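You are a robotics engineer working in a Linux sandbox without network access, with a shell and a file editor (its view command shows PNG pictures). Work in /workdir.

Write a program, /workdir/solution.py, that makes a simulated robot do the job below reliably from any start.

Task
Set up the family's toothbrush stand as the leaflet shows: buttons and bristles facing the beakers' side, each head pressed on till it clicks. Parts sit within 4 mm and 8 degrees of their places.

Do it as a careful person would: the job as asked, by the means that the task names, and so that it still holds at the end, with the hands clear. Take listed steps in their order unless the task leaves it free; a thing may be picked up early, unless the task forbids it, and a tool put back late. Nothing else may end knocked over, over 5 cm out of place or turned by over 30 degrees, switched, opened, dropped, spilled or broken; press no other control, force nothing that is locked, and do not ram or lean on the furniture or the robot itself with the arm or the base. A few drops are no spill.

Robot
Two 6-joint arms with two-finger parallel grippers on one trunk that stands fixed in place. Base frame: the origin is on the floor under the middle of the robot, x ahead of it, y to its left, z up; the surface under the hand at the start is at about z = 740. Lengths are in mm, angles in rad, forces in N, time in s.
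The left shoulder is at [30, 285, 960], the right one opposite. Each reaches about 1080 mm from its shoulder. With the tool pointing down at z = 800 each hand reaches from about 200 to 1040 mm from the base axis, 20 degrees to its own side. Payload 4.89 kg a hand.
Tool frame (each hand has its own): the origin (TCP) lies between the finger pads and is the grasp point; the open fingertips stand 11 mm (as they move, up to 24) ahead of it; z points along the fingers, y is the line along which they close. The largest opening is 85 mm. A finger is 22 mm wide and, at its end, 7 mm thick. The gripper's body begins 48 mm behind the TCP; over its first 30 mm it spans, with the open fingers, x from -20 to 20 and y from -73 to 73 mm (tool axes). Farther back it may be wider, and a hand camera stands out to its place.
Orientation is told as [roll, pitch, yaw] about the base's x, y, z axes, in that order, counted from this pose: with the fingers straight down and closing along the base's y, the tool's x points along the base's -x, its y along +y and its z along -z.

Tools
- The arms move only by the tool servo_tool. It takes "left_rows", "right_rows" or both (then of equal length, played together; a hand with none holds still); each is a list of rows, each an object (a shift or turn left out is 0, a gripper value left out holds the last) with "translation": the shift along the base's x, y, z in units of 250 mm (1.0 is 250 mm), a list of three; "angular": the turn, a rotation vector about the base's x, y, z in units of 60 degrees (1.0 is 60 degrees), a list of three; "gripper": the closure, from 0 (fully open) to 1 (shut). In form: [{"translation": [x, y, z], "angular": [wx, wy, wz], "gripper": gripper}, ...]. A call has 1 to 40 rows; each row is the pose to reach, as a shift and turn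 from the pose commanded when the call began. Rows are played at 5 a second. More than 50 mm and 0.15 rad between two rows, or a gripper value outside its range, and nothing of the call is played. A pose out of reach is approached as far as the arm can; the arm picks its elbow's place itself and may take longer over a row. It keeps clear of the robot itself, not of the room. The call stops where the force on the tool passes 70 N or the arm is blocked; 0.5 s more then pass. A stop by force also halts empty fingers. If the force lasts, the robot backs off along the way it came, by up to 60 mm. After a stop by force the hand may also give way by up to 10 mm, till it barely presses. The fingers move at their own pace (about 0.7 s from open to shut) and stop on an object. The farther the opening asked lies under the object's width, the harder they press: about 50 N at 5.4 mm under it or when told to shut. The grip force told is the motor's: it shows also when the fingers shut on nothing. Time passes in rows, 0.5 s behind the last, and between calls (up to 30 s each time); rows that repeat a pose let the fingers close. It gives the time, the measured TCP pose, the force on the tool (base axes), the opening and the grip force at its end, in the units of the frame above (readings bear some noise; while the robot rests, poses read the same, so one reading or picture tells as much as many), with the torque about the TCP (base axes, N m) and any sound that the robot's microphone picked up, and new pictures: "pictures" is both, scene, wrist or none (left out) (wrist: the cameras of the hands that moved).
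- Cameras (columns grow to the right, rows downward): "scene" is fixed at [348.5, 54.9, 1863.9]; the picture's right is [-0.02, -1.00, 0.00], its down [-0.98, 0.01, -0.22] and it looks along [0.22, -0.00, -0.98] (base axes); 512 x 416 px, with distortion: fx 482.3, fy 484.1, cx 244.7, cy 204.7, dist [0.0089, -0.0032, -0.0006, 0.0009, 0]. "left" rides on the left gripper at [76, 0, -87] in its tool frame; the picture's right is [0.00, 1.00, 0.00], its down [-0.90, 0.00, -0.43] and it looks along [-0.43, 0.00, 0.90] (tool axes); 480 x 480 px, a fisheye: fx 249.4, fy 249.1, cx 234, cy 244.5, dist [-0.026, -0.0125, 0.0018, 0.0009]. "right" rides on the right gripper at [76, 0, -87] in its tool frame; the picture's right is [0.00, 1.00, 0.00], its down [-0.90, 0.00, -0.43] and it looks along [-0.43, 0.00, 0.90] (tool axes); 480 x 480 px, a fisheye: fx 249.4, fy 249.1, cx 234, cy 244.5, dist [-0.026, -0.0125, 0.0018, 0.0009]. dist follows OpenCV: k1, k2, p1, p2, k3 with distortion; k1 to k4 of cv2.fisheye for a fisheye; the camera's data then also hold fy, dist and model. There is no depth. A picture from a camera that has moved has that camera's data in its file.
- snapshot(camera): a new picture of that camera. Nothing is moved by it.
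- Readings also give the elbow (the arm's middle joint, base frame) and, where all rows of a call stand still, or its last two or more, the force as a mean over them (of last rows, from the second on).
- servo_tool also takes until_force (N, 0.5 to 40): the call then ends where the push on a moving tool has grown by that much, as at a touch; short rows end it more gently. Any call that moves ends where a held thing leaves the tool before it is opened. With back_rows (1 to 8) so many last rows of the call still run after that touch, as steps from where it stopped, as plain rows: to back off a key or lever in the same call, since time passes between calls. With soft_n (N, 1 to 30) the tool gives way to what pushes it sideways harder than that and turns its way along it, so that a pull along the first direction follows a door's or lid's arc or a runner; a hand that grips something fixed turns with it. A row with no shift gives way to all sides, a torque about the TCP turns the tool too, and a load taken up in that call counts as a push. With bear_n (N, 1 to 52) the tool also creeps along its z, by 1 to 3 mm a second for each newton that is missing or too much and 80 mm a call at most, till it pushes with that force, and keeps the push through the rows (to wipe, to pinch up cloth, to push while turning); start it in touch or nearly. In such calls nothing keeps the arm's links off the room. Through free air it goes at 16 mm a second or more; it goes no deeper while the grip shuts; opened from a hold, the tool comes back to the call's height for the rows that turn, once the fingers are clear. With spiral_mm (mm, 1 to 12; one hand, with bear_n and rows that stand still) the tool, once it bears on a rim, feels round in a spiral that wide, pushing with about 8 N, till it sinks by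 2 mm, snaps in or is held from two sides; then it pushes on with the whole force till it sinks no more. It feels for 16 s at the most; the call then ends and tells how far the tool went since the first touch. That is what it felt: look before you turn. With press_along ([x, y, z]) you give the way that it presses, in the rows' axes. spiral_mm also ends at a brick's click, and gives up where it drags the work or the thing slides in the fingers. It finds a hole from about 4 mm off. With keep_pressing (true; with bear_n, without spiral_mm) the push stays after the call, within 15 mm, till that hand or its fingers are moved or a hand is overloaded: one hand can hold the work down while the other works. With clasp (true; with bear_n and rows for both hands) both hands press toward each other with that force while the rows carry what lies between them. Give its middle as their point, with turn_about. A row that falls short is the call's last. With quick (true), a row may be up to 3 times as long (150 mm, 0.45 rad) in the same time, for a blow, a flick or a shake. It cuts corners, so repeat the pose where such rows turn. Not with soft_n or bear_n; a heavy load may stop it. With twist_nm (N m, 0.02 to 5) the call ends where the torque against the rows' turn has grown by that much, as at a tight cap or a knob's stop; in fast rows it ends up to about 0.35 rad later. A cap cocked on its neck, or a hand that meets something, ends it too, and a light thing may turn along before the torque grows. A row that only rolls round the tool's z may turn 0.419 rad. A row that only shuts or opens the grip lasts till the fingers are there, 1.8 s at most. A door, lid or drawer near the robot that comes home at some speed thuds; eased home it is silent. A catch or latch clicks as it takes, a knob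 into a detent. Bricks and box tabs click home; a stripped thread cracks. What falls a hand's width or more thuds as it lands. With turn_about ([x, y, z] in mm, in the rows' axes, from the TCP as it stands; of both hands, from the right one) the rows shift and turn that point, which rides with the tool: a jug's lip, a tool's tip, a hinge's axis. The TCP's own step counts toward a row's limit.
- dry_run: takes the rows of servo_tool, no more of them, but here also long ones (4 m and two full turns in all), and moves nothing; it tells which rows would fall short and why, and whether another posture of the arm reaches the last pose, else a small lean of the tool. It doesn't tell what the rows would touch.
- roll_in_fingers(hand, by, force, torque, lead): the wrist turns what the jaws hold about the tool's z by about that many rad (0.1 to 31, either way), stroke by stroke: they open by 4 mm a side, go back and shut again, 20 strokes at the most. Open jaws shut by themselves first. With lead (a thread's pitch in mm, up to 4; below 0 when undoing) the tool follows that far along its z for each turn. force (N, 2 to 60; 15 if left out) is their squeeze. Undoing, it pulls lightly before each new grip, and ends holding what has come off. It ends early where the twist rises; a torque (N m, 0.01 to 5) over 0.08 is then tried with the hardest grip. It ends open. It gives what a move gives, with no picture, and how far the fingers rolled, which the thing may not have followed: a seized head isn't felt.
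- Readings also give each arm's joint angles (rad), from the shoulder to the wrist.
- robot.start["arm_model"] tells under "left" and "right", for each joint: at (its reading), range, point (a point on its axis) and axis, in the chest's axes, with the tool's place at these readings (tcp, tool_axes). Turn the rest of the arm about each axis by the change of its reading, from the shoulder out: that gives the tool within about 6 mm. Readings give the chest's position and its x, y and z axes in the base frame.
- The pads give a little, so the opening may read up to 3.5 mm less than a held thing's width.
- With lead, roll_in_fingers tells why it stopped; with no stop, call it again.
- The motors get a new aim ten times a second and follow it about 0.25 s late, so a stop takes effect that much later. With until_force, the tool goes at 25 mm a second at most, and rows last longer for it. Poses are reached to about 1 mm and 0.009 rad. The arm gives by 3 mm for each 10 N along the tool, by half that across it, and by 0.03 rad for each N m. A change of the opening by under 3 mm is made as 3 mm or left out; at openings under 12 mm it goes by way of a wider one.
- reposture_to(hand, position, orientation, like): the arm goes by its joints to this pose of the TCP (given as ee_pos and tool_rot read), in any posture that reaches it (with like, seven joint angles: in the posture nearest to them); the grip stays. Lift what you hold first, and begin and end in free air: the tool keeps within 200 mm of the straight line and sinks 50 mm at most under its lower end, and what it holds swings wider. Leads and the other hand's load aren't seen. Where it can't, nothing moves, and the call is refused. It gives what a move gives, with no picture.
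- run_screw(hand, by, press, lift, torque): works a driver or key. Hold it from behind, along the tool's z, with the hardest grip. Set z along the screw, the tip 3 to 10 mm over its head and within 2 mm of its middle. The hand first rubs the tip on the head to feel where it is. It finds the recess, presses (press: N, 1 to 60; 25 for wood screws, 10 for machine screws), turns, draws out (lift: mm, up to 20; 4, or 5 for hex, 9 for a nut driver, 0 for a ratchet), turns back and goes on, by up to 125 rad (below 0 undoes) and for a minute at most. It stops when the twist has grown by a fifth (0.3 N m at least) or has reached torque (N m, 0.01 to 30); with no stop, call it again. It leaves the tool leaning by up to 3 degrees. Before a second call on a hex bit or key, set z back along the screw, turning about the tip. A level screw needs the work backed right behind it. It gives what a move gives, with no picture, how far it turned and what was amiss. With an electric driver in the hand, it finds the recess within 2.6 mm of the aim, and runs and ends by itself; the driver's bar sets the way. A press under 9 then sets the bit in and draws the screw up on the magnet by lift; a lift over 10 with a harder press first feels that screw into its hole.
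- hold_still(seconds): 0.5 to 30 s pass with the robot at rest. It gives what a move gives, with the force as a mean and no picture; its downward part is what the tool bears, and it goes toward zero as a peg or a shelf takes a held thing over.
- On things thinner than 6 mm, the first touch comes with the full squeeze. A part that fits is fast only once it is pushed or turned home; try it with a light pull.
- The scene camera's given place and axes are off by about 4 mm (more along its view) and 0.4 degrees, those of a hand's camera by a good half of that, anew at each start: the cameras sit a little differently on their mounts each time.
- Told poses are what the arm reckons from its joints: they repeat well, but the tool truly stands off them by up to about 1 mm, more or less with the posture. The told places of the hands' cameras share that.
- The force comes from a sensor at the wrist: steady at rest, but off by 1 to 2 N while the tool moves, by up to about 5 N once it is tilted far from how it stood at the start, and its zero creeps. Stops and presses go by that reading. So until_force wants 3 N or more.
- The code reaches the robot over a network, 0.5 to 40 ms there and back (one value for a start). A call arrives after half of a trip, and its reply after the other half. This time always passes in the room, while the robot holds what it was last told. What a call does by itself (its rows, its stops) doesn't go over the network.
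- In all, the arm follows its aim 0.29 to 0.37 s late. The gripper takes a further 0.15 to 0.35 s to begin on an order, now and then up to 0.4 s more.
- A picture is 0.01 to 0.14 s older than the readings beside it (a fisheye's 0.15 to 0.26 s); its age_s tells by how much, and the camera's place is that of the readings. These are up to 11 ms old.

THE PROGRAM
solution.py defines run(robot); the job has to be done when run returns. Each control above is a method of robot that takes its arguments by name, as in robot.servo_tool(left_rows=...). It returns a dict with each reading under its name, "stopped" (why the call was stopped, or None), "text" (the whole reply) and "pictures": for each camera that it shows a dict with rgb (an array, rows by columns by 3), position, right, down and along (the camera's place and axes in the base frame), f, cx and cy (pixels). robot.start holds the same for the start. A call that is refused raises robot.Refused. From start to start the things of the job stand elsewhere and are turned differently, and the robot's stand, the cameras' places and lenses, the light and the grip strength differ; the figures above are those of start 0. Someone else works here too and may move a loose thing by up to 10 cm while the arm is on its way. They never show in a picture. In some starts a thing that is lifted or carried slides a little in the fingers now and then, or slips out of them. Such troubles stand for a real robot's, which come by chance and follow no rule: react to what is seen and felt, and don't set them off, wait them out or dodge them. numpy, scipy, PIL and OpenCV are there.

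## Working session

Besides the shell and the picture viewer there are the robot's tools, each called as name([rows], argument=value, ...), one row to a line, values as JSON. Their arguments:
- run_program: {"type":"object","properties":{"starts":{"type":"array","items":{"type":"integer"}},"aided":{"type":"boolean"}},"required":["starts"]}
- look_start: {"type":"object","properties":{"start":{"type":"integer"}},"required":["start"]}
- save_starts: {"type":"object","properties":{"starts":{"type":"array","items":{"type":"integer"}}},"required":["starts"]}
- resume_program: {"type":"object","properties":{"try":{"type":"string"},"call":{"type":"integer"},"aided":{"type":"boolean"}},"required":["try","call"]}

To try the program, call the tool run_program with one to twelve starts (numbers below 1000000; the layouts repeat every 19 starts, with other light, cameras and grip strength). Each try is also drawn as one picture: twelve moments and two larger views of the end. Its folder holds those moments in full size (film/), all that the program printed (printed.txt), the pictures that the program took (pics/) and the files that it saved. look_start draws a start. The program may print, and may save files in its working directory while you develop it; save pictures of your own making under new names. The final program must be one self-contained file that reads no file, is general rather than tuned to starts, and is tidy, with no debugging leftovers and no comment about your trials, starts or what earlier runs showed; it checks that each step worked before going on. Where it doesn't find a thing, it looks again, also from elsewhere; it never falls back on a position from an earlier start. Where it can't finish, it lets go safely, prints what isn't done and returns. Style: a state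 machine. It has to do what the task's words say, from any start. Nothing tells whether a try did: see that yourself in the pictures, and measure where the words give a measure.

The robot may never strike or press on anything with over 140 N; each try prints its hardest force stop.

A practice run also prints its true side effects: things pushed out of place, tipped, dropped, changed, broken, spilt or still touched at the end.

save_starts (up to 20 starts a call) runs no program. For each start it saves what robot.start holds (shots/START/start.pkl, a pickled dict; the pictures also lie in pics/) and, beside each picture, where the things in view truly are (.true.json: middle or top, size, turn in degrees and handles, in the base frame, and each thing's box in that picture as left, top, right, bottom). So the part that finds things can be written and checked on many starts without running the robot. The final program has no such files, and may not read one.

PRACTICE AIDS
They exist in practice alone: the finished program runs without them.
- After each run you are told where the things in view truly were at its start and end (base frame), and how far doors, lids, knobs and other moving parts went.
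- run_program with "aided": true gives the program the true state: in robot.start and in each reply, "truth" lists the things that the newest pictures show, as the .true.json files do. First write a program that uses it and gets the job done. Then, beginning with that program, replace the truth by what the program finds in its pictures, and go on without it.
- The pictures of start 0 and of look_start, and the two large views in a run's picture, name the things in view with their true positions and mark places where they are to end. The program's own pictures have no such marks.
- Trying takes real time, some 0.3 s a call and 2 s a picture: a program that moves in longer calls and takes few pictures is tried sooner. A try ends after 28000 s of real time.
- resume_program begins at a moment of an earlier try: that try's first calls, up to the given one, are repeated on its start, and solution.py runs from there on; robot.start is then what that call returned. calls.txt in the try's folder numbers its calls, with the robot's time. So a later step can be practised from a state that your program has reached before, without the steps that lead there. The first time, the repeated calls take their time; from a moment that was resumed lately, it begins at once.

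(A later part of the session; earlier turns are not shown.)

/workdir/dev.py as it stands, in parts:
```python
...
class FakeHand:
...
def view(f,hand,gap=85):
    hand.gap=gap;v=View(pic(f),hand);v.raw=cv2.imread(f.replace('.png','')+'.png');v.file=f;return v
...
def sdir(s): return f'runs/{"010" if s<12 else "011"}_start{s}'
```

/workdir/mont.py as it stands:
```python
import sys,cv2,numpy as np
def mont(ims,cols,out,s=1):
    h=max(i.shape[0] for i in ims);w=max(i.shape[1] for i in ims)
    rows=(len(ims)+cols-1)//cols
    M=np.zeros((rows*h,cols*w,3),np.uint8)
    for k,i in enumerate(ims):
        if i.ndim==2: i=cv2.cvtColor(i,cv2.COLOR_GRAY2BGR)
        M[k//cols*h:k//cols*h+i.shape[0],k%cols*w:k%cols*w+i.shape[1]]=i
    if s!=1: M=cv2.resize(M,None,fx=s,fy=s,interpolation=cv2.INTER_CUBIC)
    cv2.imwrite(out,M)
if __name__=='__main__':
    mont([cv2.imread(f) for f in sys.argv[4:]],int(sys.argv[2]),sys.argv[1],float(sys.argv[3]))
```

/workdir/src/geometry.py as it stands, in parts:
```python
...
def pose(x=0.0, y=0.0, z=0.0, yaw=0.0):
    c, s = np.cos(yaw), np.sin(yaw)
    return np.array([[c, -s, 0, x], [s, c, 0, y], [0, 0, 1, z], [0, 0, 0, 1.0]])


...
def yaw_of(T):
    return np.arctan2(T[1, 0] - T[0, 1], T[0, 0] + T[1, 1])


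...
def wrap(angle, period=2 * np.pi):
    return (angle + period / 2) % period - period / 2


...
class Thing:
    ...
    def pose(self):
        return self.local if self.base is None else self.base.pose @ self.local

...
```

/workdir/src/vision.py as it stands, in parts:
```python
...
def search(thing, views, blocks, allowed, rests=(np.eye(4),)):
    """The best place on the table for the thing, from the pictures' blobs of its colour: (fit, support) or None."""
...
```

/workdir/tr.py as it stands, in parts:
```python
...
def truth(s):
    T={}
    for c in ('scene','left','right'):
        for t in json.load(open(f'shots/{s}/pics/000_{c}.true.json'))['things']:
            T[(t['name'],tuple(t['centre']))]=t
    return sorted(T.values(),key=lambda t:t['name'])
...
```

```bash
cd /workdir && cat src/vision.py && cat dev.py && cat tr.py && cat kin.py
```

```text
# ---------------------------------------------------------------- pictures

# colour: (hue, hue tolerance in degrees, saturation where it begins and where it is sure)
HUES = {"pink": (-14, 16, 0.14, 0.3), "red": (3, 10, 0.35, 0.55), "wood": (36, 12, 0.14, 0.26),
        "yellow": (50, 14, 0.25, 0.45), "green": (130, 26, 0.12, 0.26), "teal": (180, 15, 0.25, 0.45),
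        "blue": (212, 16, 0.22, 0.4), "bristle": (216, 22, 0.12, 0.3), "purple": (274, 24, 0.15, 0.3)}


class View:
    """One picture of a hand camera: its geometry, and its colours measured against the table's grey."""

    def __init__(self, picture, hand):
        told = np.eye(4)
        told[:3, :3] = Rotation.from_matrix(np.array([picture[k] for k in ("right", "down", "along")]).T).as_matrix()
        told[:3, 3] = picture["position"]
        self.hand = hand
        self.tool = told @ inverse(CAMERA_MOUNT)
        self.focal = np.array([picture["f"], picture.get("fy", picture["f"])])
        self.centre = np.array([picture["cx"], picture["cy"]])
        self.lens = np.r_[np.array(picture["dist"])[3::-1], 1.0]
        self.open = self._open_pixels(picture["rgb"], hand.gap)
        self.rgb = picture["rgb"].astype(np.float32) / self._table_grey(picture["rgb"])
        self._maps = {}

    @property
    def camera(self):
        return self.tool @ self.hand.mount

    @property
    def eye(self):
        return self.camera[:3, 3]

    def project(self, points):
        camera = self.camera
        q = (points - camera[:3, 3]) @ camera[:3, :3]
        off = np.hypot(q[..., 0], q[..., 1]) + 1e-9
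        angle = np.minimum(np.arctan2(off, q[..., 2]), 1.6)
        return q[..., :2] * (angle * np.polyval(self.lens, angle ** 2) / off)[..., None] * self.focal + self.centre

    def on_level(self, pixels, z):
        """Where the pixels' rays meet the level z."""
        q = (np.asarray(pixels, float) - self.centre) / self.focal
        angle = bent = norm(q) + 1e-9
        for _ in range(6):
            angle = bent / np.polyval(self.lens, angle ** 2)
        ray = np.concatenate([q * (np.sin(angle) / bent)[..., None], np.cos(angle)[..., None]], -1)
        ray = ray @ self.camera[:3, :3].T
        return self.eye + ray * ((z - self.eye[2]) / np.minimum(ray[..., 2], -1e-3))[..., None]

    @staticmethod
    def sample(image, pixels):
        flat = np.asarray(pixels, np.float32).reshape(-1, 2)
        rows = np.resize(flat, (len(flat) // 1024 + 1, 1024, 2))
        values = cv2.remap(image, rows, None, cv2.INTER_LINEAR).reshape((-1,) + image.shape[2:])
        return values[:len(flat)].reshape(pixels.shape[:-1] + image.shape[2:])

    def _open_pixels(self, rgb, gap):
        """1 where the picture shows the room: inside the lens' circle and beside the gripper."""
        mask = np.zeros(rgb.shape[:2], np.uint8)
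        cv2.circle(mask, (rgb.shape[1] // 2, rgb.shape[0] // 2), int(self.focal[0]), 1, -1)
        for a, b, thick, wide in hand_bars(gap) + [((-42, -100), (42, -100), 22, 34)]:
            a, b = np.array(a), np.array(b)
            along = unit(b - a) * thick
            across = np.array([-along[1], along[0]])
            stops = np.linspace(a - along, b + along, 4)
            for ends in zip(stops, stops[1:]):
                corners = [(x, *(end + side * across)) for end in ends for side in (1, -1) for x in (wide, 0, -wide)]
                pixels = self.project(apply(self.tool, corners))
                cv2.fillConvexPoly(mask, cv2.convexHull(np.round(pixels).astype(np.int32)), 0)
        return cv2.erode(mask, np.ones((5, 5), np.uint8), borderValue=0).astype(np.float32)

    def _table_grey(self, rgb):
        v, u = np.mgrid[2:rgb.shape[0]:4, 2:rgb.shape[1]:4]
        spots = self.on_level(np.stack([u, v], -1), TABLE)
        usable = self.open[v, u] > 0
        near = usable & (np.abs(spots[..., 0] - 760) < 300) & (np.abs(spots[..., 1] - 50) < 620)
        colours = rgb[v, u][near if near.sum() > 600 else usable].astype(float) + 1
        dull = colours[colours.min(1) > 0.7 * colours.max(1)]
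        level = dull.mean(1)
        dark = np.percentile(level, 20)
        return np.median(dull[(level > 0.8 * dark) & (level < 1.45 * dark)], 0).astype(np.float32)

    def map(self, colour):
        """How much each pixel is of that colour, from 0 to 1."""
        if colour not in self._maps:
            self._maps[colour] = self._measure(colour).astype(np.float32)
        return self._maps[colour]

    def _measure(self, colour):
        smooth = cv2.GaussianBlur(self.rgb, (0, 0), 1.2 if colour == "glass" else 0.6)
        hue, saturation, value = cv2.split(cv2.cvtColor(smooth, cv2.COLOR_RGB2HSV))
        grey = ramp(saturation, 0.27, 0.17)
        if colour == "white":
            return grey * ramp(value, 1.3, 1.75)
        if colour == "pale":
            return grey * ramp(value, 1.05, 1.45)
        if colour == "table":
            return ramp(saturation, 0.22, 0.14) * ramp(value, 1.55, 1.3) * ramp(value, 0.35, 0.5)
        if colour == "glass":
            tint = (smooth[..., 2] + 0.5 * smooth[..., 1] - 1.5 * smooth[..., 0]) / (value + 0.05)
            return ramp(tint, 0.04, 0.14) * ramp(saturation, 0.42, 0.3) * ramp(np.abs(wrap(hue - 203, 360)), 55, 35)
        middle, tolerance, weak, strong = HUES[colour]
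        in_hue = ramp(np.abs(wrap(hue - middle, 360)), 1.5 * tolerance, tolerance)
        return in_hue * ramp(saturation, weak, strong) * ramp(value, 0.25, 0.4)

    def sees(self, points, blocks=(), margin=1.0):
        return (self.sample(self.open, self.project(points)) > 0.99) & ~hidden_by(blocks, self.eye, points, margin)


# ---------------------------------------------------------------- fitting a thing's edges

def silhouette(thing, T, view):
    """Points along the edges that the view should show: (colour, points, outward directions) for each piece."""
    eye = apply(inverse(T), view.eye)
    ahead = unit(thing.shape.middle - eye)
    right = unit(np.cross(ahead, [0.3, 0.5, 0.8]))
    axes = np.array([right, np.cross(ahead, right), ahead]).T

    def flat(points):
        q = (points - eye) @ axes
        return (100 * q[:, :2] / q[:, 2:]).astype(np.float32)

    def along(loop, spacing):
        steps = np.roll(loop, -1, 0) - loop
        ends = np.cumsum(norm(steps))
        marks = np.arange(spacing / 2, ends[-1], spacing)
        k = np.searchsorted(ends, marks)
        return loop[k] + steps[k] - unit(steps[k]) * (ends[k] - marks)[:, None], unit(steps[k])

    spacing = max(norm(thing.shape.middle - eye) / 110, 1.0)
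    corners = [piece.reshape(-1, 3) for _, piece in thing.pieces]
    loops = [c[cv2.convexHull(flat(c), returnPoints=False)[:, 0]] for c in corners]
    edges = []
    for (colour, _), loop in zip(thing.pieces, loops):
        points, tangents = along(loop, spacing)
        outward = unit(np.cross(tangents, points - eye))
        outward *= np.sign(np.sum(outward * (points - loop.mean(0)), 1))[:, None]
        keep = np.ones(len(points), bool)
        for (other_colour, _), other in zip(thing.pieces, loops):
            if other is not loop and (other_colour == colour or norm(other.mean(0) - eye) < norm(loop.mean(0) - eye)):
                border = flat(other)
                keep &= [cv2.pointPolygonTest(border, tuple(q), False) < 0 for q in flat(points + outward).tolist()]
        edges.append((colour, points[keep], outward[keep]))
    for x, y, z, *size in thing.shape.holes:
        loop = np.c_[outline(*size) + [x, y], np.full(32, z)]
        points, tangents = along(loop, spacing * 0.7)
        outward = unit(np.cross(tangents, points - eye))
        edges.append(("hole", points, outward * np.sign(np.sum(outward * ([x, y, z] - points), 1))[:, None]))
    return [(colour, apply(T, points), outward @ T[:3, :3].T) for colour, points, outward in edges]


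def find_edges(view, colour, pixels, normals, reach):
    """How far along each normal the colour ends (pixels), and whether such an edge is there."""
    steps = np.arange(-reach - 3, reach + 3.01, 0.5)
    lines = pixels[:, None] + normals[:, None] * steps[:, None]
    rgb = view.sample(view.rgb, lines)
    if colour in ("white", "hole"):
        signal = 2 * np.log(rgb.min(-1) + 0.3)
        fall = (signal[:, 4:-8] - signal[:, 8:-4]) * view.sample(view.map("pale"), lines)[:, 2:-10]
    else:
        signal = view.sample(view.map(colour), lines)
        fall = signal[:, 3:-9] - signal[:, 9:-3]
        change = norm(rgb[:, 4:-8] - rgb[:, 8:-4])
        fall = fall * (0.6 + 0.4 * change / (change.max(1, keepdims=True) + 1e-6))
    best = np.argmax(fall * (1 - 0.4 * (steps[6:-6] / reach) ** 2), 1)
    rows = np.arange(len(best))
    window = rgb[rows[:, None], best[:, None] + np.arange(2, 11)]
    inside, outside = window[:, :2].mean(1), window[:, -2:].mean(1)
    step = inside - outside
    share = np.einsum("kij,kj->ki", window[:, 2:-2] - outside[:, None], step) / (np.sum(step ** 2, 1)[:, None] + 1e-6)
    offset = steps[best + 6] - 1.25 + 0.5 * np.clip(share, -0.1, 1.1).sum(1)
    return offset, (fall[rows, best] > 0.3) & (view.sample(view.open, pixels + normals * offset[:, None]) > 0.99)


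def measure_edges(thing, T, view, blocks, reach):
    """For the visible edge points: where they are, pixels moved for each mm, the edge's offset, and if it was found."""
    out = []
    for colour, points, outward in silhouette(thing, T, view):
        seen = view.sees(points, blocks)
        if seen.any():
            points, outward = points[seen], outward[seen]
            pixels = view.project(points)
            slopes = view.project(points[:, None] + 0.1 * np.eye(3)) - pixels[:, None]
            normals = unit(np.einsum("kij,ki->kj", np.linalg.pinv(slopes).transpose(0, 2, 1), outward))
            out.append((points, 10 * np.einsum("kij,kj->ki", slopes, normals),
                        *find_edges(view, colour, pixels, normals, reach)))
    if not out:
        return np.zeros((0, 3)), np.zeros((0, 3)), np.zeros(0), np.zeros(0, bool)
    return [np.concatenate(column) for column in zip(*out)]


def motion_rows(points, slopes, frame):
    """Pixels that each edge moves for a shift along, and a turn about, the frame's axes."""
    return np.c_[slopes @ frame[:3, :3], np.cross(points - frame[:3, 3], slopes) @ frame[:3, :3]]


def nudge(frame, step):
    return frame @ pose(*step[:3]) @ turn(*step[3:6]) @ inverse(frame)


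def robust_step(rows, offsets, spread, so_far, scale):
    """Least squares with outliers played down and a prior that holds the sum of steps near zero."""
    step = np.zeros(len(spread))
    for width in (4 * scale, 2 * scale, scale, scale):
        weights = 1 / (1 + ((offsets - rows @ step) / width) ** 2) / 0.6 ** 2
        normal = rows.T @ (rows * weights[:, None]) + np.diag(spread ** -2.0)
        step = np.linalg.solve(normal, rows.T @ (weights * offsets) - so_far / spread ** 2)
    return step


ON_TABLE = (8, 8, 1e-3, 1e-5, 1e-5, 0.3)


@dataclass
class Fit:
    pose: np.ndarray
    share: float        # of the edge points in view, those that lie on an edge of the picture
    count: int

    @property
    def good(self):
        return self.share > 0.5 and self.count >= 12


def fit(thing, T, views, blocks=(), spread=ON_TABLE, reach=5.0, axes=np.eye(3)):
    """Moves the pose till the thing's edges lie on the pictures'; spread is the leeway along and about the axes."""
    spread = np.r_[spread, 0.25]
    total = np.zeros(7)
    frame = np.eye(4)
    frame[:3, :3], frame[:3, 3] = axes, apply(T, thing.shape.middle)
    for radius in [reach] * 2 + [r for r in (6.0, 3.0) if r < reach] + [1.5] * 2:
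        now = nudge(frame, total) @ T
        points, slopes, offsets, found = map(np.concatenate, zip(*[
            measure_edges(thing, now, view, blocks, radius) for view in views]))
        rows = np.c_[motion_rows(points, slopes, frame), np.ones(len(points))]
        offsets = offsets - total[6]
        step = robust_step(rows[found], offsets[found], spread, total, max(0.4, radius / 5))
        total += step
    on_edge = found & (np.abs(offsets - rows @ step) < 0.9)
    return Fit(nudge(frame, total) @ T, on_edge.sum() / max(len(found), 1), int(on_edge.sum()))


def calibrate(hand, stand, views, blocks):
    """Finds how the hand's camera truly sits, from views of the stand with the hand turned differently."""
    T, mount = stand.pose, hand.mount
    spread = np.array([8, 8, 1e-3, 1e-5, 1e-5, 0.1, 4, 4, 4, 0.01, 0.01, 0.01, 0.25])
    total = np.zeros(13)
    for radius in (6, 6, 4, 2.5, 1.5, 1.5):
        rows, offsets, expected = [], [], 0
        for view in views:
            points, slopes, offset, found = measure_edges(stand, nudge(T, total) @ T, view, blocks, radius)
            rows.append(np.c_[motion_rows(points, slopes, T), -motion_rows(points, slopes, view.camera),
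                              np.ones(len(points))][found])
            offsets.append(offset[found] - total[12])
            expected += len(points)
        rows, offsets = np.vstack(rows), np.concatenate(offsets)
        step = robust_step(rows, offsets, spread, total, max(0.4, radius / 5))
        total += step
        hand.mount = nudge(mount, total[6:]) @ mount
    on_edge = int(np.sum(np.abs(offsets - rows @ step) < 0.9))
    return Fit(nudge(T, total) @ T, on_edge / max(expected, 1), on_edge)


# ---------------------------------------------------------------- looking for a thing

def probes(thing):
    """Points (colour, inside, outside) that should, and should not, show each of the thing's colours."""
    shape = thing.shape
    groups = {}
    for colour, piece in thing.pieces:
        rings = np.concatenate([np.linspace(a, b, int(norm(b.mean(0) - a.mean(0)) / 14) + 2)[:-1] + (b - a) / 50
                                for a, b in zip(piece, piece[1:])] + [piece[-1:]])[:, ::4]
        if shape in (STAND, RACK):
            half = piece[-1].max(0)
            grid = np.array(list(itertools.product(np.linspace(-1, 1, 21), np.linspace(-1, 1, 7 if shape is STAND else 2))))
            inside = np.c_[grid * (half[:2] - 6), np.full(len(grid), half[2])]
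            rim = np.abs(grid).max(1) == 1
            outside = np.c_[grid * (half[:2] + 12), np.full(len(grid), half[2] / 2)][rim]
            for x, y, z, *size in shape.holes:
                inside = inside[(np.abs(inside[:, :2] - [x, y]) > np.add(size[:2], 2)).any(1)]
                if 14 < size[0] < 30:
                    outside = np.vstack([outside, np.c_[outline(*size, 8) / 2 + [x, y], np.full(8, z)]])
        else:
            middle = piece.mean((0, 1))
            inside = (middle + (rings - middle) * 0.75).reshape(-1, 3)
            outside = (rings + 7 * unit(rings - rings.mean(1, keepdims=True))).reshape(-1, 3)
        groups.setdefault(colour, []).append((inside, outside))
    return [(colour, *map(np.vstack, zip(*group))) for colour, group in groups.items()]


def support(thing, poses, views, blocks=()):
    """For each pose: how well the pictures bear it out (about 0.5 where right), and in how many views' worth."""
    poses = np.asarray(poses)
    groups = probes(thing)
    score, amount = np.zeros(len(poses)), np.zeros(len(poses))
    for colour, inside, outside in groups:
        points = apply(poses, np.vstack([inside, outside]))
        sums = np.zeros((2, 2, len(poses)))
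        for view in views:
            pixels = view.project(points)
            seen = (view.sample(view.open, pixels) > 0.99) & ~hidden_by(blocks, view.eye, points)
            for k, values in enumerate((seen * view.sample(view.map(colour), pixels), seen)):
                sums[k] += values[:, :len(inside)].mean(1), values[:, len(inside):].mean(1)
        means = sums[0] / (sums[1] + 0.05)
        score += (means[0] - means[1]) / len(groups)
        amount += sums[1, 0] / len(groups)
    return score, amount


def grid_round(T, middle, reach, count, turns):
    """Poses near T on the table: shifted on a grid and turned about the upright through the middle."""
    x, y, _ = apply(T, middle)
    steps = np.linspace(-reach, reach, count)
    return np.array([pose(x + dx, y + dy, 0, a) @ pose(-x, -y) @ T for dx in steps for dy in steps for a in turns])


def search(thing, views, blocks, allowed, rests=(np.eye(4),)):
    """The best place on the table for the thing, from the pictures' blobs of its colour: (fit, support) or None."""
    shape = thing.shape
    colour, piece = max(thing.pieces, key=lambda entry: entry[0] != "pale")
    middle = piece.mean((0, 1))
    size = np.sort(np.ptp(piece.reshape(-1, 3), axis=0))
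    guesses = []
    for rest in rests:
        upright = rest[2, 2] > 0.9
        period = 2 * np.pi / (max(shape.symmetry, 1) if upright else 1)
        turns = [0.0] if upright and not shape.symmetry else np.arange(0, period, 15 * DEG)
        lift = apply(rest, middle)
        spots = []
        for view in views:
            _, _, stats, centres = cv2.connectedComponentsWithStats((view.map(colour) * view.open > 0.5).astype(np.uint8))
            found = view.on_level(centres[1:], TABLE + lift[2])
            area = stats[1:, cv2.CC_STAT_AREA] * (norm(found - view.eye) / view.focal[0]) ** 2
            keep = (area > 0.15 * size[0] * size[1]) & (area < 3 * size[1] * size[2]) & allowed(found)
            spots += list(found[keep & ~hidden_by(blocks, view.eye, found)])
        for _, spot in {tuple(np.round(s[:2] / 6)): s for s in spots}.items():
            poses = np.array([pose(spot[0], spot[1], TABLE, a) @ pose(-lift[0], -lift[1]) @ rest for a in turns])
            score, _ = support(thing, poses, views)
            guesses.append((score.max(), poses[score.argmax()], len(turns) > 1))
    best = None
    tried = []
    for _, T, turnable in sorted(guesses, key=lambda guess: -guess[0]):
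        spot = apply(T, shape.middle)
        if len(tried) >= 3 + len(rests) or any(norm(spot - s) < 20 and abs(T[2, 3] - z) < 0.5 for s, z in tried):
            continue
        tried.append((spot, T[2, 3]))
        for reach in (0.1 * size[2] + 4, 3):
            poses = grid_round(T, middle, reach, 5, np.array([-1, 0, 1]) * reach * 0.7 * DEG if turnable else [0])
            T = poses[support(thing, poses, views, blocks)[0].argmax()]
        variants = [T, T @ pose(yaw=90 * DEG)] if shape is COVER and T[2, 2] > 0.9 else [T]
        for start in variants:
            result = fit(thing, start, views, blocks, reach=4)
            (score,), (amount,) = support(thing, [result.pose], views, blocks)
            merit = score + result.share / 2
            if score > 0.22 and amount > 0.45 and result.share > 0.35 and (best is None or merit > best[1]):
                best = result, merit
    return best
"""load the src modules into one namespace for offline tests"""
import json,glob,pickle,time,sys,os
for _m in ('geometry','vision','motion','planning','job'):
    if os.path.exists(f'/workdir/src/{_m}.py'): exec(compile(open(f'/workdir/src/{_m}.py').read(),f'src/{_m}.py','exec'))
from mont import mont
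from tr import truth
np.set_printoptions(precision=2,suppress=True,linewidth=200)
class FakeHand:
    def __init__(s,gap=85): s.gap=gap;s.mount=CAMERA_MOUNT.copy()
def pic(f):
    f=f.replace('.png','');p=json.load(open(f+'.json'));p['rgb']=cv2.imread(f+'.png')[...,::-1].copy();return p
def view(f,hand,gap=85):
    hand.gap=gap;v=View(pic(f),hand);v.raw=cv2.imread(f.replace('.png','')+'.png');v.file=f;return v
def overlay(v,items,s=4,crop=None,blocks=(),reach=2,size=60):
    """items: (thing,T); green = edge found within .9px, red = not"""
    im=cv2.resize(v.raw,None,fx=s,fy=s,interpolation=cv2.INTER_CUBIC)
    for t,T in items:
        P,_,off,ok=measure_edges(t,T,v,blocks,reach)
        for q,o,k in zip(v.project(P),off,ok):
            cv2.circle(im,tuple(np.round((q+.5)*s-.5).astype(int).tolist()),1,(0,255,0) if k and abs(o)<.9 else (0,0,255),-1)
    if crop is not None:
        c=np.clip(v.project(np.array(crop,float)),size,480-size).astype(int);im=im[(c[1]-size)*s:(c[1]+size)*s,(c[0]-size)*s:(c[0]+size)*s]
    return im
def sdir(s): return f'runs/{"010" if s<12 else "011"}_start{s}'
import json,pickle,numpy as np
def truth(s):
    T={}
    for c in ('scene','left','right'):
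        for t in json.load(open(f'shots/{s}/pics/000_{c}.true.json'))['things']:
            T[(t['name'],tuple(t['centre']))]=t
    return sorted(T.values(),key=lambda t:t['name'])
if __name__=='__main__':
  for s in range(19):
    st=pickle.load(open(f'shots/{s}/start.pkl','rb'))
    print('==',s,st['left_ee_pos'],st['left_tool_rot'],st['right_ee_pos'],st['right_tool_rot'],st['pictures']['scene']['position'],st['chest position'])
    print('; '.join(f"{t['name'].replace('toothbrush ','').replace('marker ','').replace('rinsing ','').replace('toothpaste ','')} {int(t['centre'][0])},{int(t['centre'][1])},{int(t['foot_top_z'][0])}@{int(t['yaw'])}" for t in truth(s)))
from base import *
from tr import truth
def ik(side,p,R):
    B=np.array([60,420*side,960.]);z=R[:,2];W3=p-242*z-B
    r=np.hypot(*W3[:2]);phi=np.arctan2(W3[1],W3[0])+side*np.arcsin(min(1,134/r))
    h=np.array([np.cos(phi),np.sin(phi),0]);l=np.array([-h[1],h[0],0])
    a=np.cross(z,l);a/=np.linalg.norm(a);W2=W3-100*a
    u,v=W2@h,W2[2];d=np.hypot(u,v)
    q7=np.arctan2(-np.cross(a,-R[:,0])@z,a@-R[:,0])
    return d,q7,phi
if __name__=='__main__':
  st=pickle.load(open('shots/0/start.pkl','rb'))
  for s,h in ((1,'left'),(-1,'right')): print(ik(s,np.array(st[h+'_ee_pos']),rpy(st[h+'_tool_rot'])))
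  for s in range(19):
    T=truth(s);g=lambda n:[t for t in T if n in t['name']]
    S=g('stand')[0];sy=np.radians(S['yaw']);W=lambda x,y,z:np.r_[(S['centre']+Rz(sy)@[x,y,0])[:2],z]
    hs=sorted(g('brush head'),key=lambda t:-t['centre'][1]);h0=np.array(hs[0]['centre']);dh=(np.array(hs[1]['centre'])-h0)
    heads=[dict(centre=h0+k*dh,yaw=hs[0]['yaw']) for k in range(5)]
    jobs=[]
    for c,x in (('pink',-105),('blue',-45),('green',15)): jobs.append(('H',g(c+' toothbrush')[0],858,W(x,38,895),[90,-90],[0]))
    for c,x in (('pink',-105),('blue',-45),('green',15)): jobs.append(('r',g(c+' marker')[0],765,W(x,38,935),range(0,360,30),range(0,360,30)))
    for k,x in enumerate((-105,-45,15)): jobs.append(('h',heads[k],805,W(x,38,965),range(0,360,15),[0]))
    for k,x in enumerate((-105,-45,15)): jobs.append(('c',g('cover')[k],770,W(x,34,995),range(0,360,90),[0,180]))
    for k,x in enumerate((70,106)): jobs.append(('s',heads[3+k],805,W(x,-25,840),range(0,360,15),[0]))
    jobs.append(('O',g('hood')[0],810,W(88,-30,910),[0,180],[0,180]))
    for c,x in (('purple',-103),('teal',-28)): jobs.append(('B',g(c)[0],810,W(x,-30,850),range(0,360,30),range(0,360,30)))
    jobs.append(('T',g('tube')[0],850,W(100,38,890),[0,180],[0,180]))
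    out=[]
    for n,t,zg,P,rels,syms in jobs:
        p=np.r_[t['centre'][:2],zg];found=None
        for tilt in (0,10,-10,20,-20,30,-30,40,50,60):
            for side in (1,-1):
                for rel in rels:
                    G=Rz(np.radians(rel))@Ry(np.radians(-tilt))@DOWN
                    d,q,_=ik(side,p+[0,0,30],Rz(np.radians(t['yaw']))@G)
                    if d>808 or abs(q)>3:continue
                    for sym in syms:
                        d,q,_=ik(side,P,Rz(sy+np.radians(sym))@G)
                        if d<808 and abs(q)<3: found=found or ('L' if side>0 else 'R')+(str(tilt) if tilt else '')
            if found:break
        out.append(f'{n}:{found}')
    print(s,' '.join(out))
```

```bash
cd /workdir && cat base.py && cat t3.py && ls runs | head -80
```

```text
import numpy as np, cv2, pickle, json
from scipy.spatial.transform import Rotation as Rot
DOWN=np.diag([-1.,1,-1])
CAM_AT=np.array([76.,0,-87])
def rpy(r): return Rot.from_euler('xyz',r).as_matrix()@DOWN
def Rz(a): return Rot.from_euler('z',a).as_matrix()
def Ry(a): return Rot.from_euler('y',a).as_matrix()
def Rx(a): return Rot.from_euler('x',a).as_matrix()
class Cam:
    def __init__(s,p):
        s.p=np.array(p['position'],float)
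        M=np.array([p['right'],p['down'],p['along']],float)
        u,_,v=np.linalg.svd(M); s.R=u@v
        s.fx,s.fy,s.cx,s.cy=p['f'],p.get('fy',p['f']),p['cx'],p['cy']
        s.d=np.array(p.get('dist',[0]*5),float); s.fish=p.get('model')=='fisheye'
        s.rgb=p.get('rgb')
        s.K=np.array([[s.fx,0,s.cx],[0,s.fy,s.cy],[0,0,1]])
    def proj(s,P):
        q=(np.asarray(P,float)-s.p)@s.R.T
        x,y,z=q[...,0],q[...,1],q[...,2]
        if s.fish:
            r=np.hypot(x,y)+1e-9; t=np.arctan2(r,z); t2=t*t
            k=t*(1+t2*(s.d[0]+t2*(s.d[1]+t2*(s.d[2]+t2*s.d[3]))))/r
            return np.stack([s.fx*x*k+s.cx,s.fy*y*k+s.cy],-1)
        x=x/z;y=y/z;r2=x*x+y*y;k1,k2,p1,p2,k3=s.d
        k=1+r2*(k1+r2*(k2+r2*k3))
        return np.stack([s.fx*(x*k+2*p1*x*y+p2*(r2+2*x*x))+s.cx,s.fy*(y*k+p1*(r2+2*y*y)+2*p2*x*y)+s.cy],-1)
    def ray(s,uv):
        uv=np.asarray(uv,float)
        x=(uv[...,0]-s.cx)/s.fx;y=(uv[...,1]-s.cy)/s.fy
        if s.fish:
            td=np.hypot(x,y)+1e-9;t=td.copy()
            for _ in range(8):
                t2=t*t;t=td/(1+t2*(s.d[0]+t2*(s.d[1]+t2*(s.d[2]+t2*s.d[3]))))
            q=np.stack([x/td*np.sin(t),y/td*np.sin(t),np.cos(t)],-1)
        else:
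            u=cv2.undistortPoints(uv.reshape(-1,1,2),s.K,s.d).reshape(uv.shape)
            q=np.concatenate([u,np.ones(u.shape[:-1]+(1,))],-1);q/=np.linalg.norm(q,axis=-1,keepdims=True)
        return q@s.R
    def at_z(s,uv,z):
        d=s.ray(uv);return s.p+d*((z-s.p[2])/d[...,2])[...,None]
def load(f):
    p=json.load(open(f+'.json'));p['rgb']=cv2.imread(f+'.png')[...,::-1].copy();return Cam(p)
class Arm:
    def __init__(s,robot,hand):
        s.r=robot;s.h=hand;s.take(robot.start)
    def take(s,o):
        s.o=o;s.p=np.array(o[s.h+'_ee_pos']);s.R=rpy(o[s.h+'_tool_rot']);s.gap=o[s.h+'_finger_gap'];s.F=np.array(o[s.h+'_contact_force']);s.T=np.array(o[s.h+'_torque'])
        return o
    def go(s,p=None,R=None,g=None,step=40,hold=1,**kw):
        p=s.p if p is None else np.array(p,float);R=s.R if R is None else R
        d=p-s.p;w=Rot.from_matrix(R@s.R.T).as_rotvec()
        n=int(max(1,np.ceil(np.linalg.norm(d)/step),np.ceil(np.linalg.norm(w)/.13)))
        rows=[dict(translation=list(d*min(1,(k+1)/n)/250),angular=list(w*min(1,(k+1)/n)/(np.pi/3))) for k in range(n+hold)]
        if g is not None:
            for r in rows:r['gripper']=g
        o=s.take(s.r.servo_tool(**{s.h+'_rows':rows},**kw))
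        if o['stopped'] and 'as much as was asked' not in o['stopped']: print('stopped',o['stopped'])
        return o
    def snap(s):
        return Cam(s.r.snapshot(camera=s.h)['pictures'][s.h])
def run(robot):
    np.set_printoptions(precision=1,suppress=True,linewidth=200)
    L=Arm(robot,'left');Q=Arm(robot,'right')
    key=int(round(robot.start['left_ee_pos'][0]*10))
    tool=lambda d:Rz(np.radians(d))@DOWN
    things={}
    def note(o):
        for t in o.get('truth',[]): things[t['name']]=t
    note(robot.start)
    def both(pl,pr,yl=0,yr=0,pic='wrist'):
        D=[(np.array(p,float)-A.p,Rot.from_matrix(tool(y)@A.R.T).as_rotvec()) for A,p,y in ((L,pl,yl),(Q,pr,yr))]
        n=int(max(max(1,np.ceil(np.linalg.norm(d)/48),np.ceil(np.linalg.norm(w)/.145)) for d,w in D))
        rows=[[dict(translation=list(d*min(1,(k+1)/n)/250),angular=list(w*min(1,(k+1)/n)/(np.pi/3))) for k in range(n+2)] for d,w in D]
        o=robot.servo_tool(left_rows=rows[0],right_rows=rows[1],pictures=pic);L.take(o);Q.take(o);note(o)
        if o['stopped']:print(o['stopped'])
    H=1110
    both([*L.p[:2],H],[*Q.p[:2],H],pic='none')
    both([590,440,H],[590,-110,H]);both([740,440,H],[740,-110,H]);both([740,150,H],[740,-380,H]);both([590,150,H],[590,-380,H])
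    st=things['toothbrush stand'];c=np.array([min(st['centre'][0],740),st['centre'][1],1030])
    both(c,[450,-400,H],-90,pic='none');L.snap();L.go(R=tool(-10),hold=0);L.go(R=tool(70),hold=2,step=48,pictures='wrist');Q.take(L.o)
    both([450,400,H],[450,-400,H],pic='none');both([450,400,H],c,0,-60,pic='none');Q.snap();Q.go(R=tool(20),hold=0);Q.go(R=tool(100),hold=2,pictures='wrist');L.take(Q.o)
    both([450,400,H],[520,-380,H],pic='none')
    R=Ry(np.radians(-85))@Rz(np.radians(80))@DOWN
    Q.go([640,-150,1150],R,hold=2,pictures='wrist')
    Q.go([600,-150,1450],hold=2,pictures='wrist')
    Q.go([560,-150,1700],hold=2,pictures='wrist')
002_start3
003_start0
004_start0
005_start0
006_start0
007_start0
008_start0
009_start0
010_start0
010_start1
010_start10
010_start11
010_start2
010_start3
010_start4
010_start5
010_start6
010_start7
010_start8
010_start9
011_start12
011_start13
011_start14
011_start15
011_start16
011_start17
011_start18
```

View /workdir/start0/pics/000_scene.png

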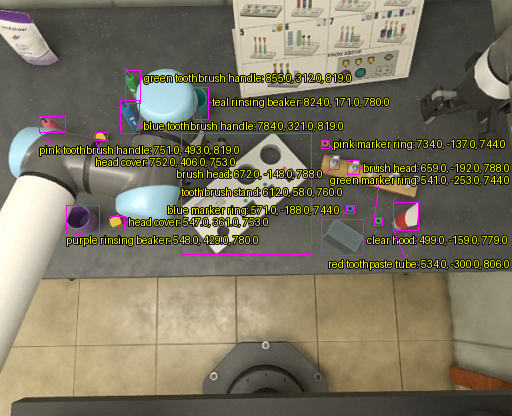

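```bash
cd /workdir && ls runs/010_start0/pics | head -50; python -c "
from dev import *
for t in truth(0): print(t)
ims=[cv2.imread(f'runs/010_start0/pics/{n:03d}_{h}.png') for h in ('left','right') for n in (2,3,5,6)]
mont(ims,4,'v/a.png',1)
"
```

```text
000_left.json
000_left.png
000_right.json
000_right.png
000_scene.json
000_scene.png
002_left.json
002_left.png
002_right.json
002_right.png
003_left.json
003_left.png
003_right.json
003_right.png
005_left.json
005_left.png
005_right.json
005_right.png
006_left.json
006_left.png
006_right.json
006_right.png
009_left.json
009_left.png
011_left.json
011_left.png
016_right.json
016_right.png
018_right.json
018_right.png
035_left.json
035_left.png
050_left.json
050_left.png
086_left.json
086_left.png
088_scene.json
088_scene.png
129_left.json
129_left.png
132_left.json
132_left.png
134_scene.json
134_scene.png
151_left.json
151_left.png
153_scene.json
153_scene.png
187_left.json
187_left.png
{'name': 'blue marker ring', 'centre': [571.0, -188.0, 744.0], 'size': [16.0, 16.0, 9.0], 'yaw': -80.0, 'tilt': 0, 'foot_top_z': [740.0, 749.0], 'box': [299, 123, 310, 133]}
{'name': 'blue toothbrush handle', 'centre': [784.0, 321.0, 819.0], 'size': [28.0, 24.0, 159.0], 'yaw': -64.0, 'tilt': 0, 'foot_top_z': [740.0, 899.0], 'box': [454, 238, 494, 278]}
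{'name': 'brush head', 'centre': [672.0, -148.0, 788.0], 'size': [14.0, 20.0, 69.0], 'yaw': -106.0, 'tilt': 0, 'foot_top_z': [754.0, 823.0], 'box': [319, 184, 343, 201]}
{'name': 'brush head', 'centre': [659.0, -192.0, 788.0], 'size': [14.0, 20.0, 69.0], 'yaw': -106.0, 'tilt': 0, 'foot_top_z': [754.0, 823.0], 'box': [296, 175, 318, 191]}
{'name': 'clear hood', 'centre': [499.0, -159.0, 779.0], 'size': [74.0, 40.0, 78.0], 'yaw': 54.0, 'tilt': 0, 'foot_top_z': [740.0, 818.0], 'box': [293, 56, 367, 118]}
{'name': 'green marker ring', 'centre': [541.0, -253.0, 744.0], 'size': [16.0, 16.0, 9.0], 'yaw': 99.0, 'tilt': 0, 'foot_top_z': [740.0, 749.0], 'box': [261, 103, 272, 113]}
{'name': 'green toothbrush handle', 'centre': [855.0, 312.0, 819.0], 'size': [28.0, 24.0, 159.0], 'yaw': -106.0, 'tilt': 0, 'foot_top_z': [740.0, 899.0], 'box': [444, 258, 484, 306]}
{'name': 'head cover', 'centre': [547.0, 361.0, 753.0], 'size': [21.0, 24.0, 27.0], 'yaw': 25.0, 'tilt': 0, 'foot_top_z': [740.0, 767.0], 'box': [476, 155, 490, 173]}
{'name': 'head cover', 'centre': [695.0, 267.0, 753.0], 'size': [21.0, 24.0, 27.0], 'yaw': -77.0, 'tilt': 0, 'foot_top_z': [740.0, 767.0], 'box': [453, 205, 465, 220]}
{'name': 'head cover', 'centre': [752.0, 406.0, 753.0], 'size': [21.0, 24.0, 27.0], 'yaw': 123.0, 'tilt': 0, 'foot_top_z': [740.0, 767.0], 'box': [472, 228, 481, 241]}
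{'name': 'pink marker ring', 'centre': [734.0, -137.0, 744.0], 'size': [16.0, 16.0, 9.0], 'yaw': 141.0, 'tilt': 0, 'foot_top_z': [740.0, 749.0], 'box': [319, 212, 328, 223]}
{'name': 'pink toothbrush handle', 'centre': [751.0, 493.0, 819.0], 'size': [28.0, 24.0, 159.0], 'yaw': -99.0, 'tilt': 0, 'foot_top_z': [740.0, 899.0], 'box': [483, 230, 503, 252]}
{'name': 'purple rinsing beaker', 'centre': [548.0, 429.0, 780.0], 'size': [54.0, 54.0, 80.0], 'yaw': 78.0, 'tilt': 0, 'foot_top_z': [740.0, 820.0], 'box': [484, 156, 498, 181]}
{'name': 'red toothpaste tube', 'centre': [534.0, -300.0, 806.0], 'size': [48.0, 32.0, 132.0], 'yaw': -10.0, 'tilt': 0, 'foot_top_z': [740.0, 872.0], 'box': [228, 74, 248, 111]}
{'name': 'teal rinsing beaker', 'centre': [824.0, 171.0, 780.0], 'size': [54.0, 54.0, 80.0], 'yaw': -137.0, 'tilt': 0, 'foot_top_z': [740.0, 820.0], 'box': [415, 248, 448, 285]}
{'name': 'toothbrush stand', 'centre': [612.0, 58.0, 760.0], 'size': [290.0, 136.0, 41.0], 'yaw': 129.0, 'tilt': 0, 'foot_top_z': [740.0, 781.0], 'box': [330, 74, 468, 237]}
```

View /workdir/v/a.png

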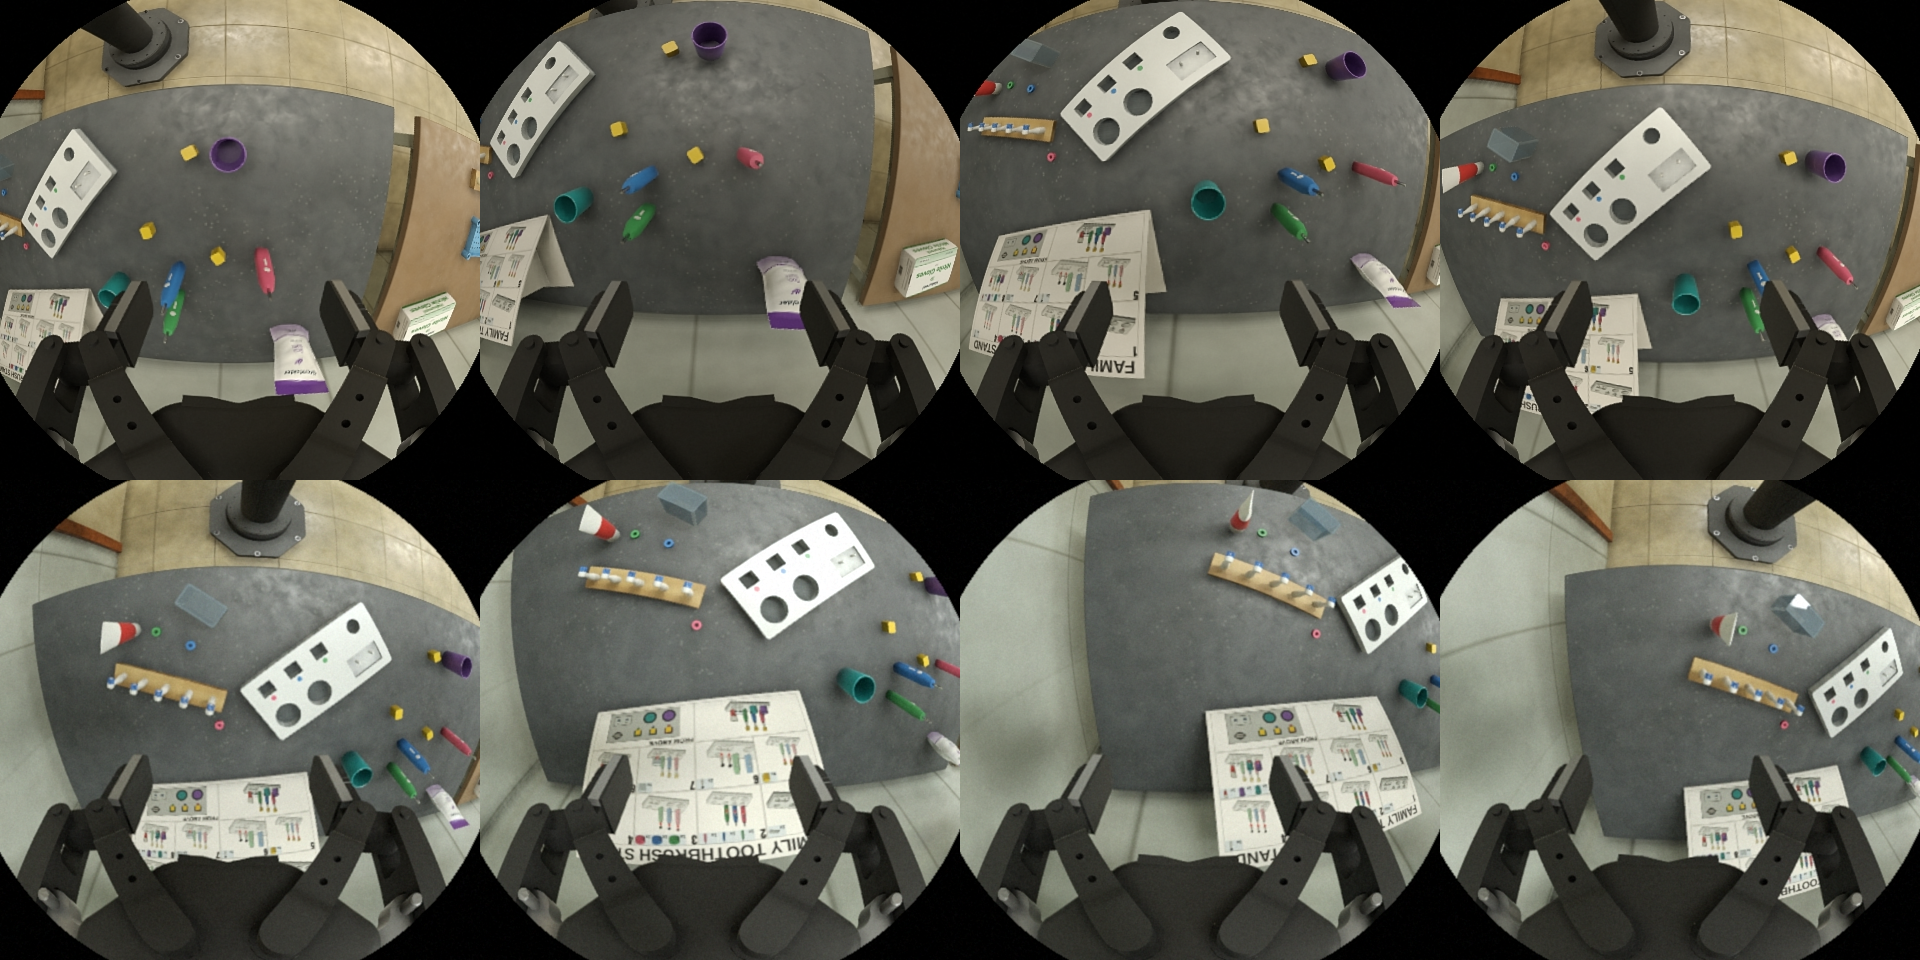

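```bash
cd /workdir && cat > w1.py <<'EOF'
from dev import *
def survey(s,L,R):
    d=sdir(s)
    fs=[f for f in sorted(glob.glob(d+'/pics/00[0-7]_*.png')) if 'scene' not in f]
    fs=[f for f in fs if int(os.path.basename(f)[:3])<=6]
    return [view(f,L if 'left' in f else R) for f in fs]
if __name__=='__main__':
  for s in range(19):
    L,R=FakeHand(),FakeHand()
    t0=time.time()
    V=survey(s,L,R)
    t1=time.time()
    allowed=lambda p:(p[...,0]>350)&(p[...,0]<1100)&(np.abs(p[...,1])<700)
    st=Thing('stand',STAND)
    r=search(st,V,[],allowed)
    tt=[t for t in truth(s) if 'stand' in t['name']][0]
    if r is None: print(s,len(V),'none');continue
    f,m=r
    print(s,len(V),f.pose[:2,3]-tt['centre'][:2],round(np.degrees(wrap(yaw_of(f.pose)-np.radians(tt['yaw']))),2),round(f.share,2),f.count,round(m,2),round(t1-t0,1),round(time.time()-t1,1))
EOF
python w1.py
```

```text
0 10 [-2.17 -1.21] 0.35 0.52 2594 1.16 0.2 1.4
1 10 [-3.48 -0.02] -0.05 0.56 2726 1.19 0.2 1.2
2 10 [-1.37 -2.7 ] -0.3 0.6 2673 1.11 0.2 1.3
3 10 [-1.06  2.03] 0.11 0.75 3611 1.28 0.2 1.3
4 10 [ 1.06 -0.84] 0.45 0.63 3083 1.27 0.2 1.4
5 10 [-1.35 -0.22] 0.05 0.75 3543 1.29 0.2 1.5
6 10 [-2.62 -1.83] -0.47 0.8 3873 1.3 0.2 1.3
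7 10 [-0.27 -1.36] -0.22 0.67 3301 1.25 0.2 1.3
8 10 [ 0.93 -0.53] -0.36 0.55 2628 1.13 0.2 1.4
9 10 [-2.99 -6.19] -0.24 0.56 2702 1.1 0.2 1.5
10 10 [-2.17 -3.18] -0.43 0.81 3944 1.3 0.2 1.5
11 10 [-3.2  -0.39] 0.28 0.59 2580 1.08 0.2 1.2
12 10 [-1.1  -1.85] -0.49 0.61 3042 1.22 0.2 1.5
13 10 [ 1.75 -2.38] -0.13 0.49 1636 0.99 0.2 1.3
14 10 [-4.25 -0.74] -0.1 0.82 4065 1.28 0.2 1.4
15 10 [3.53 0.16] 0.05 0.46 2037 1.05 0.2 1.2
16 10 [-0.49 -3.51] 0.45 0.77 3942 1.29 0.2 1.3
17 10 [-3.17  2.68] 0.39 0.54 2763 1.09 0.2 1.1
18 10 [-5.07 -2.53] -0.2 0.49 2395 0.99 0.2 1.4
```

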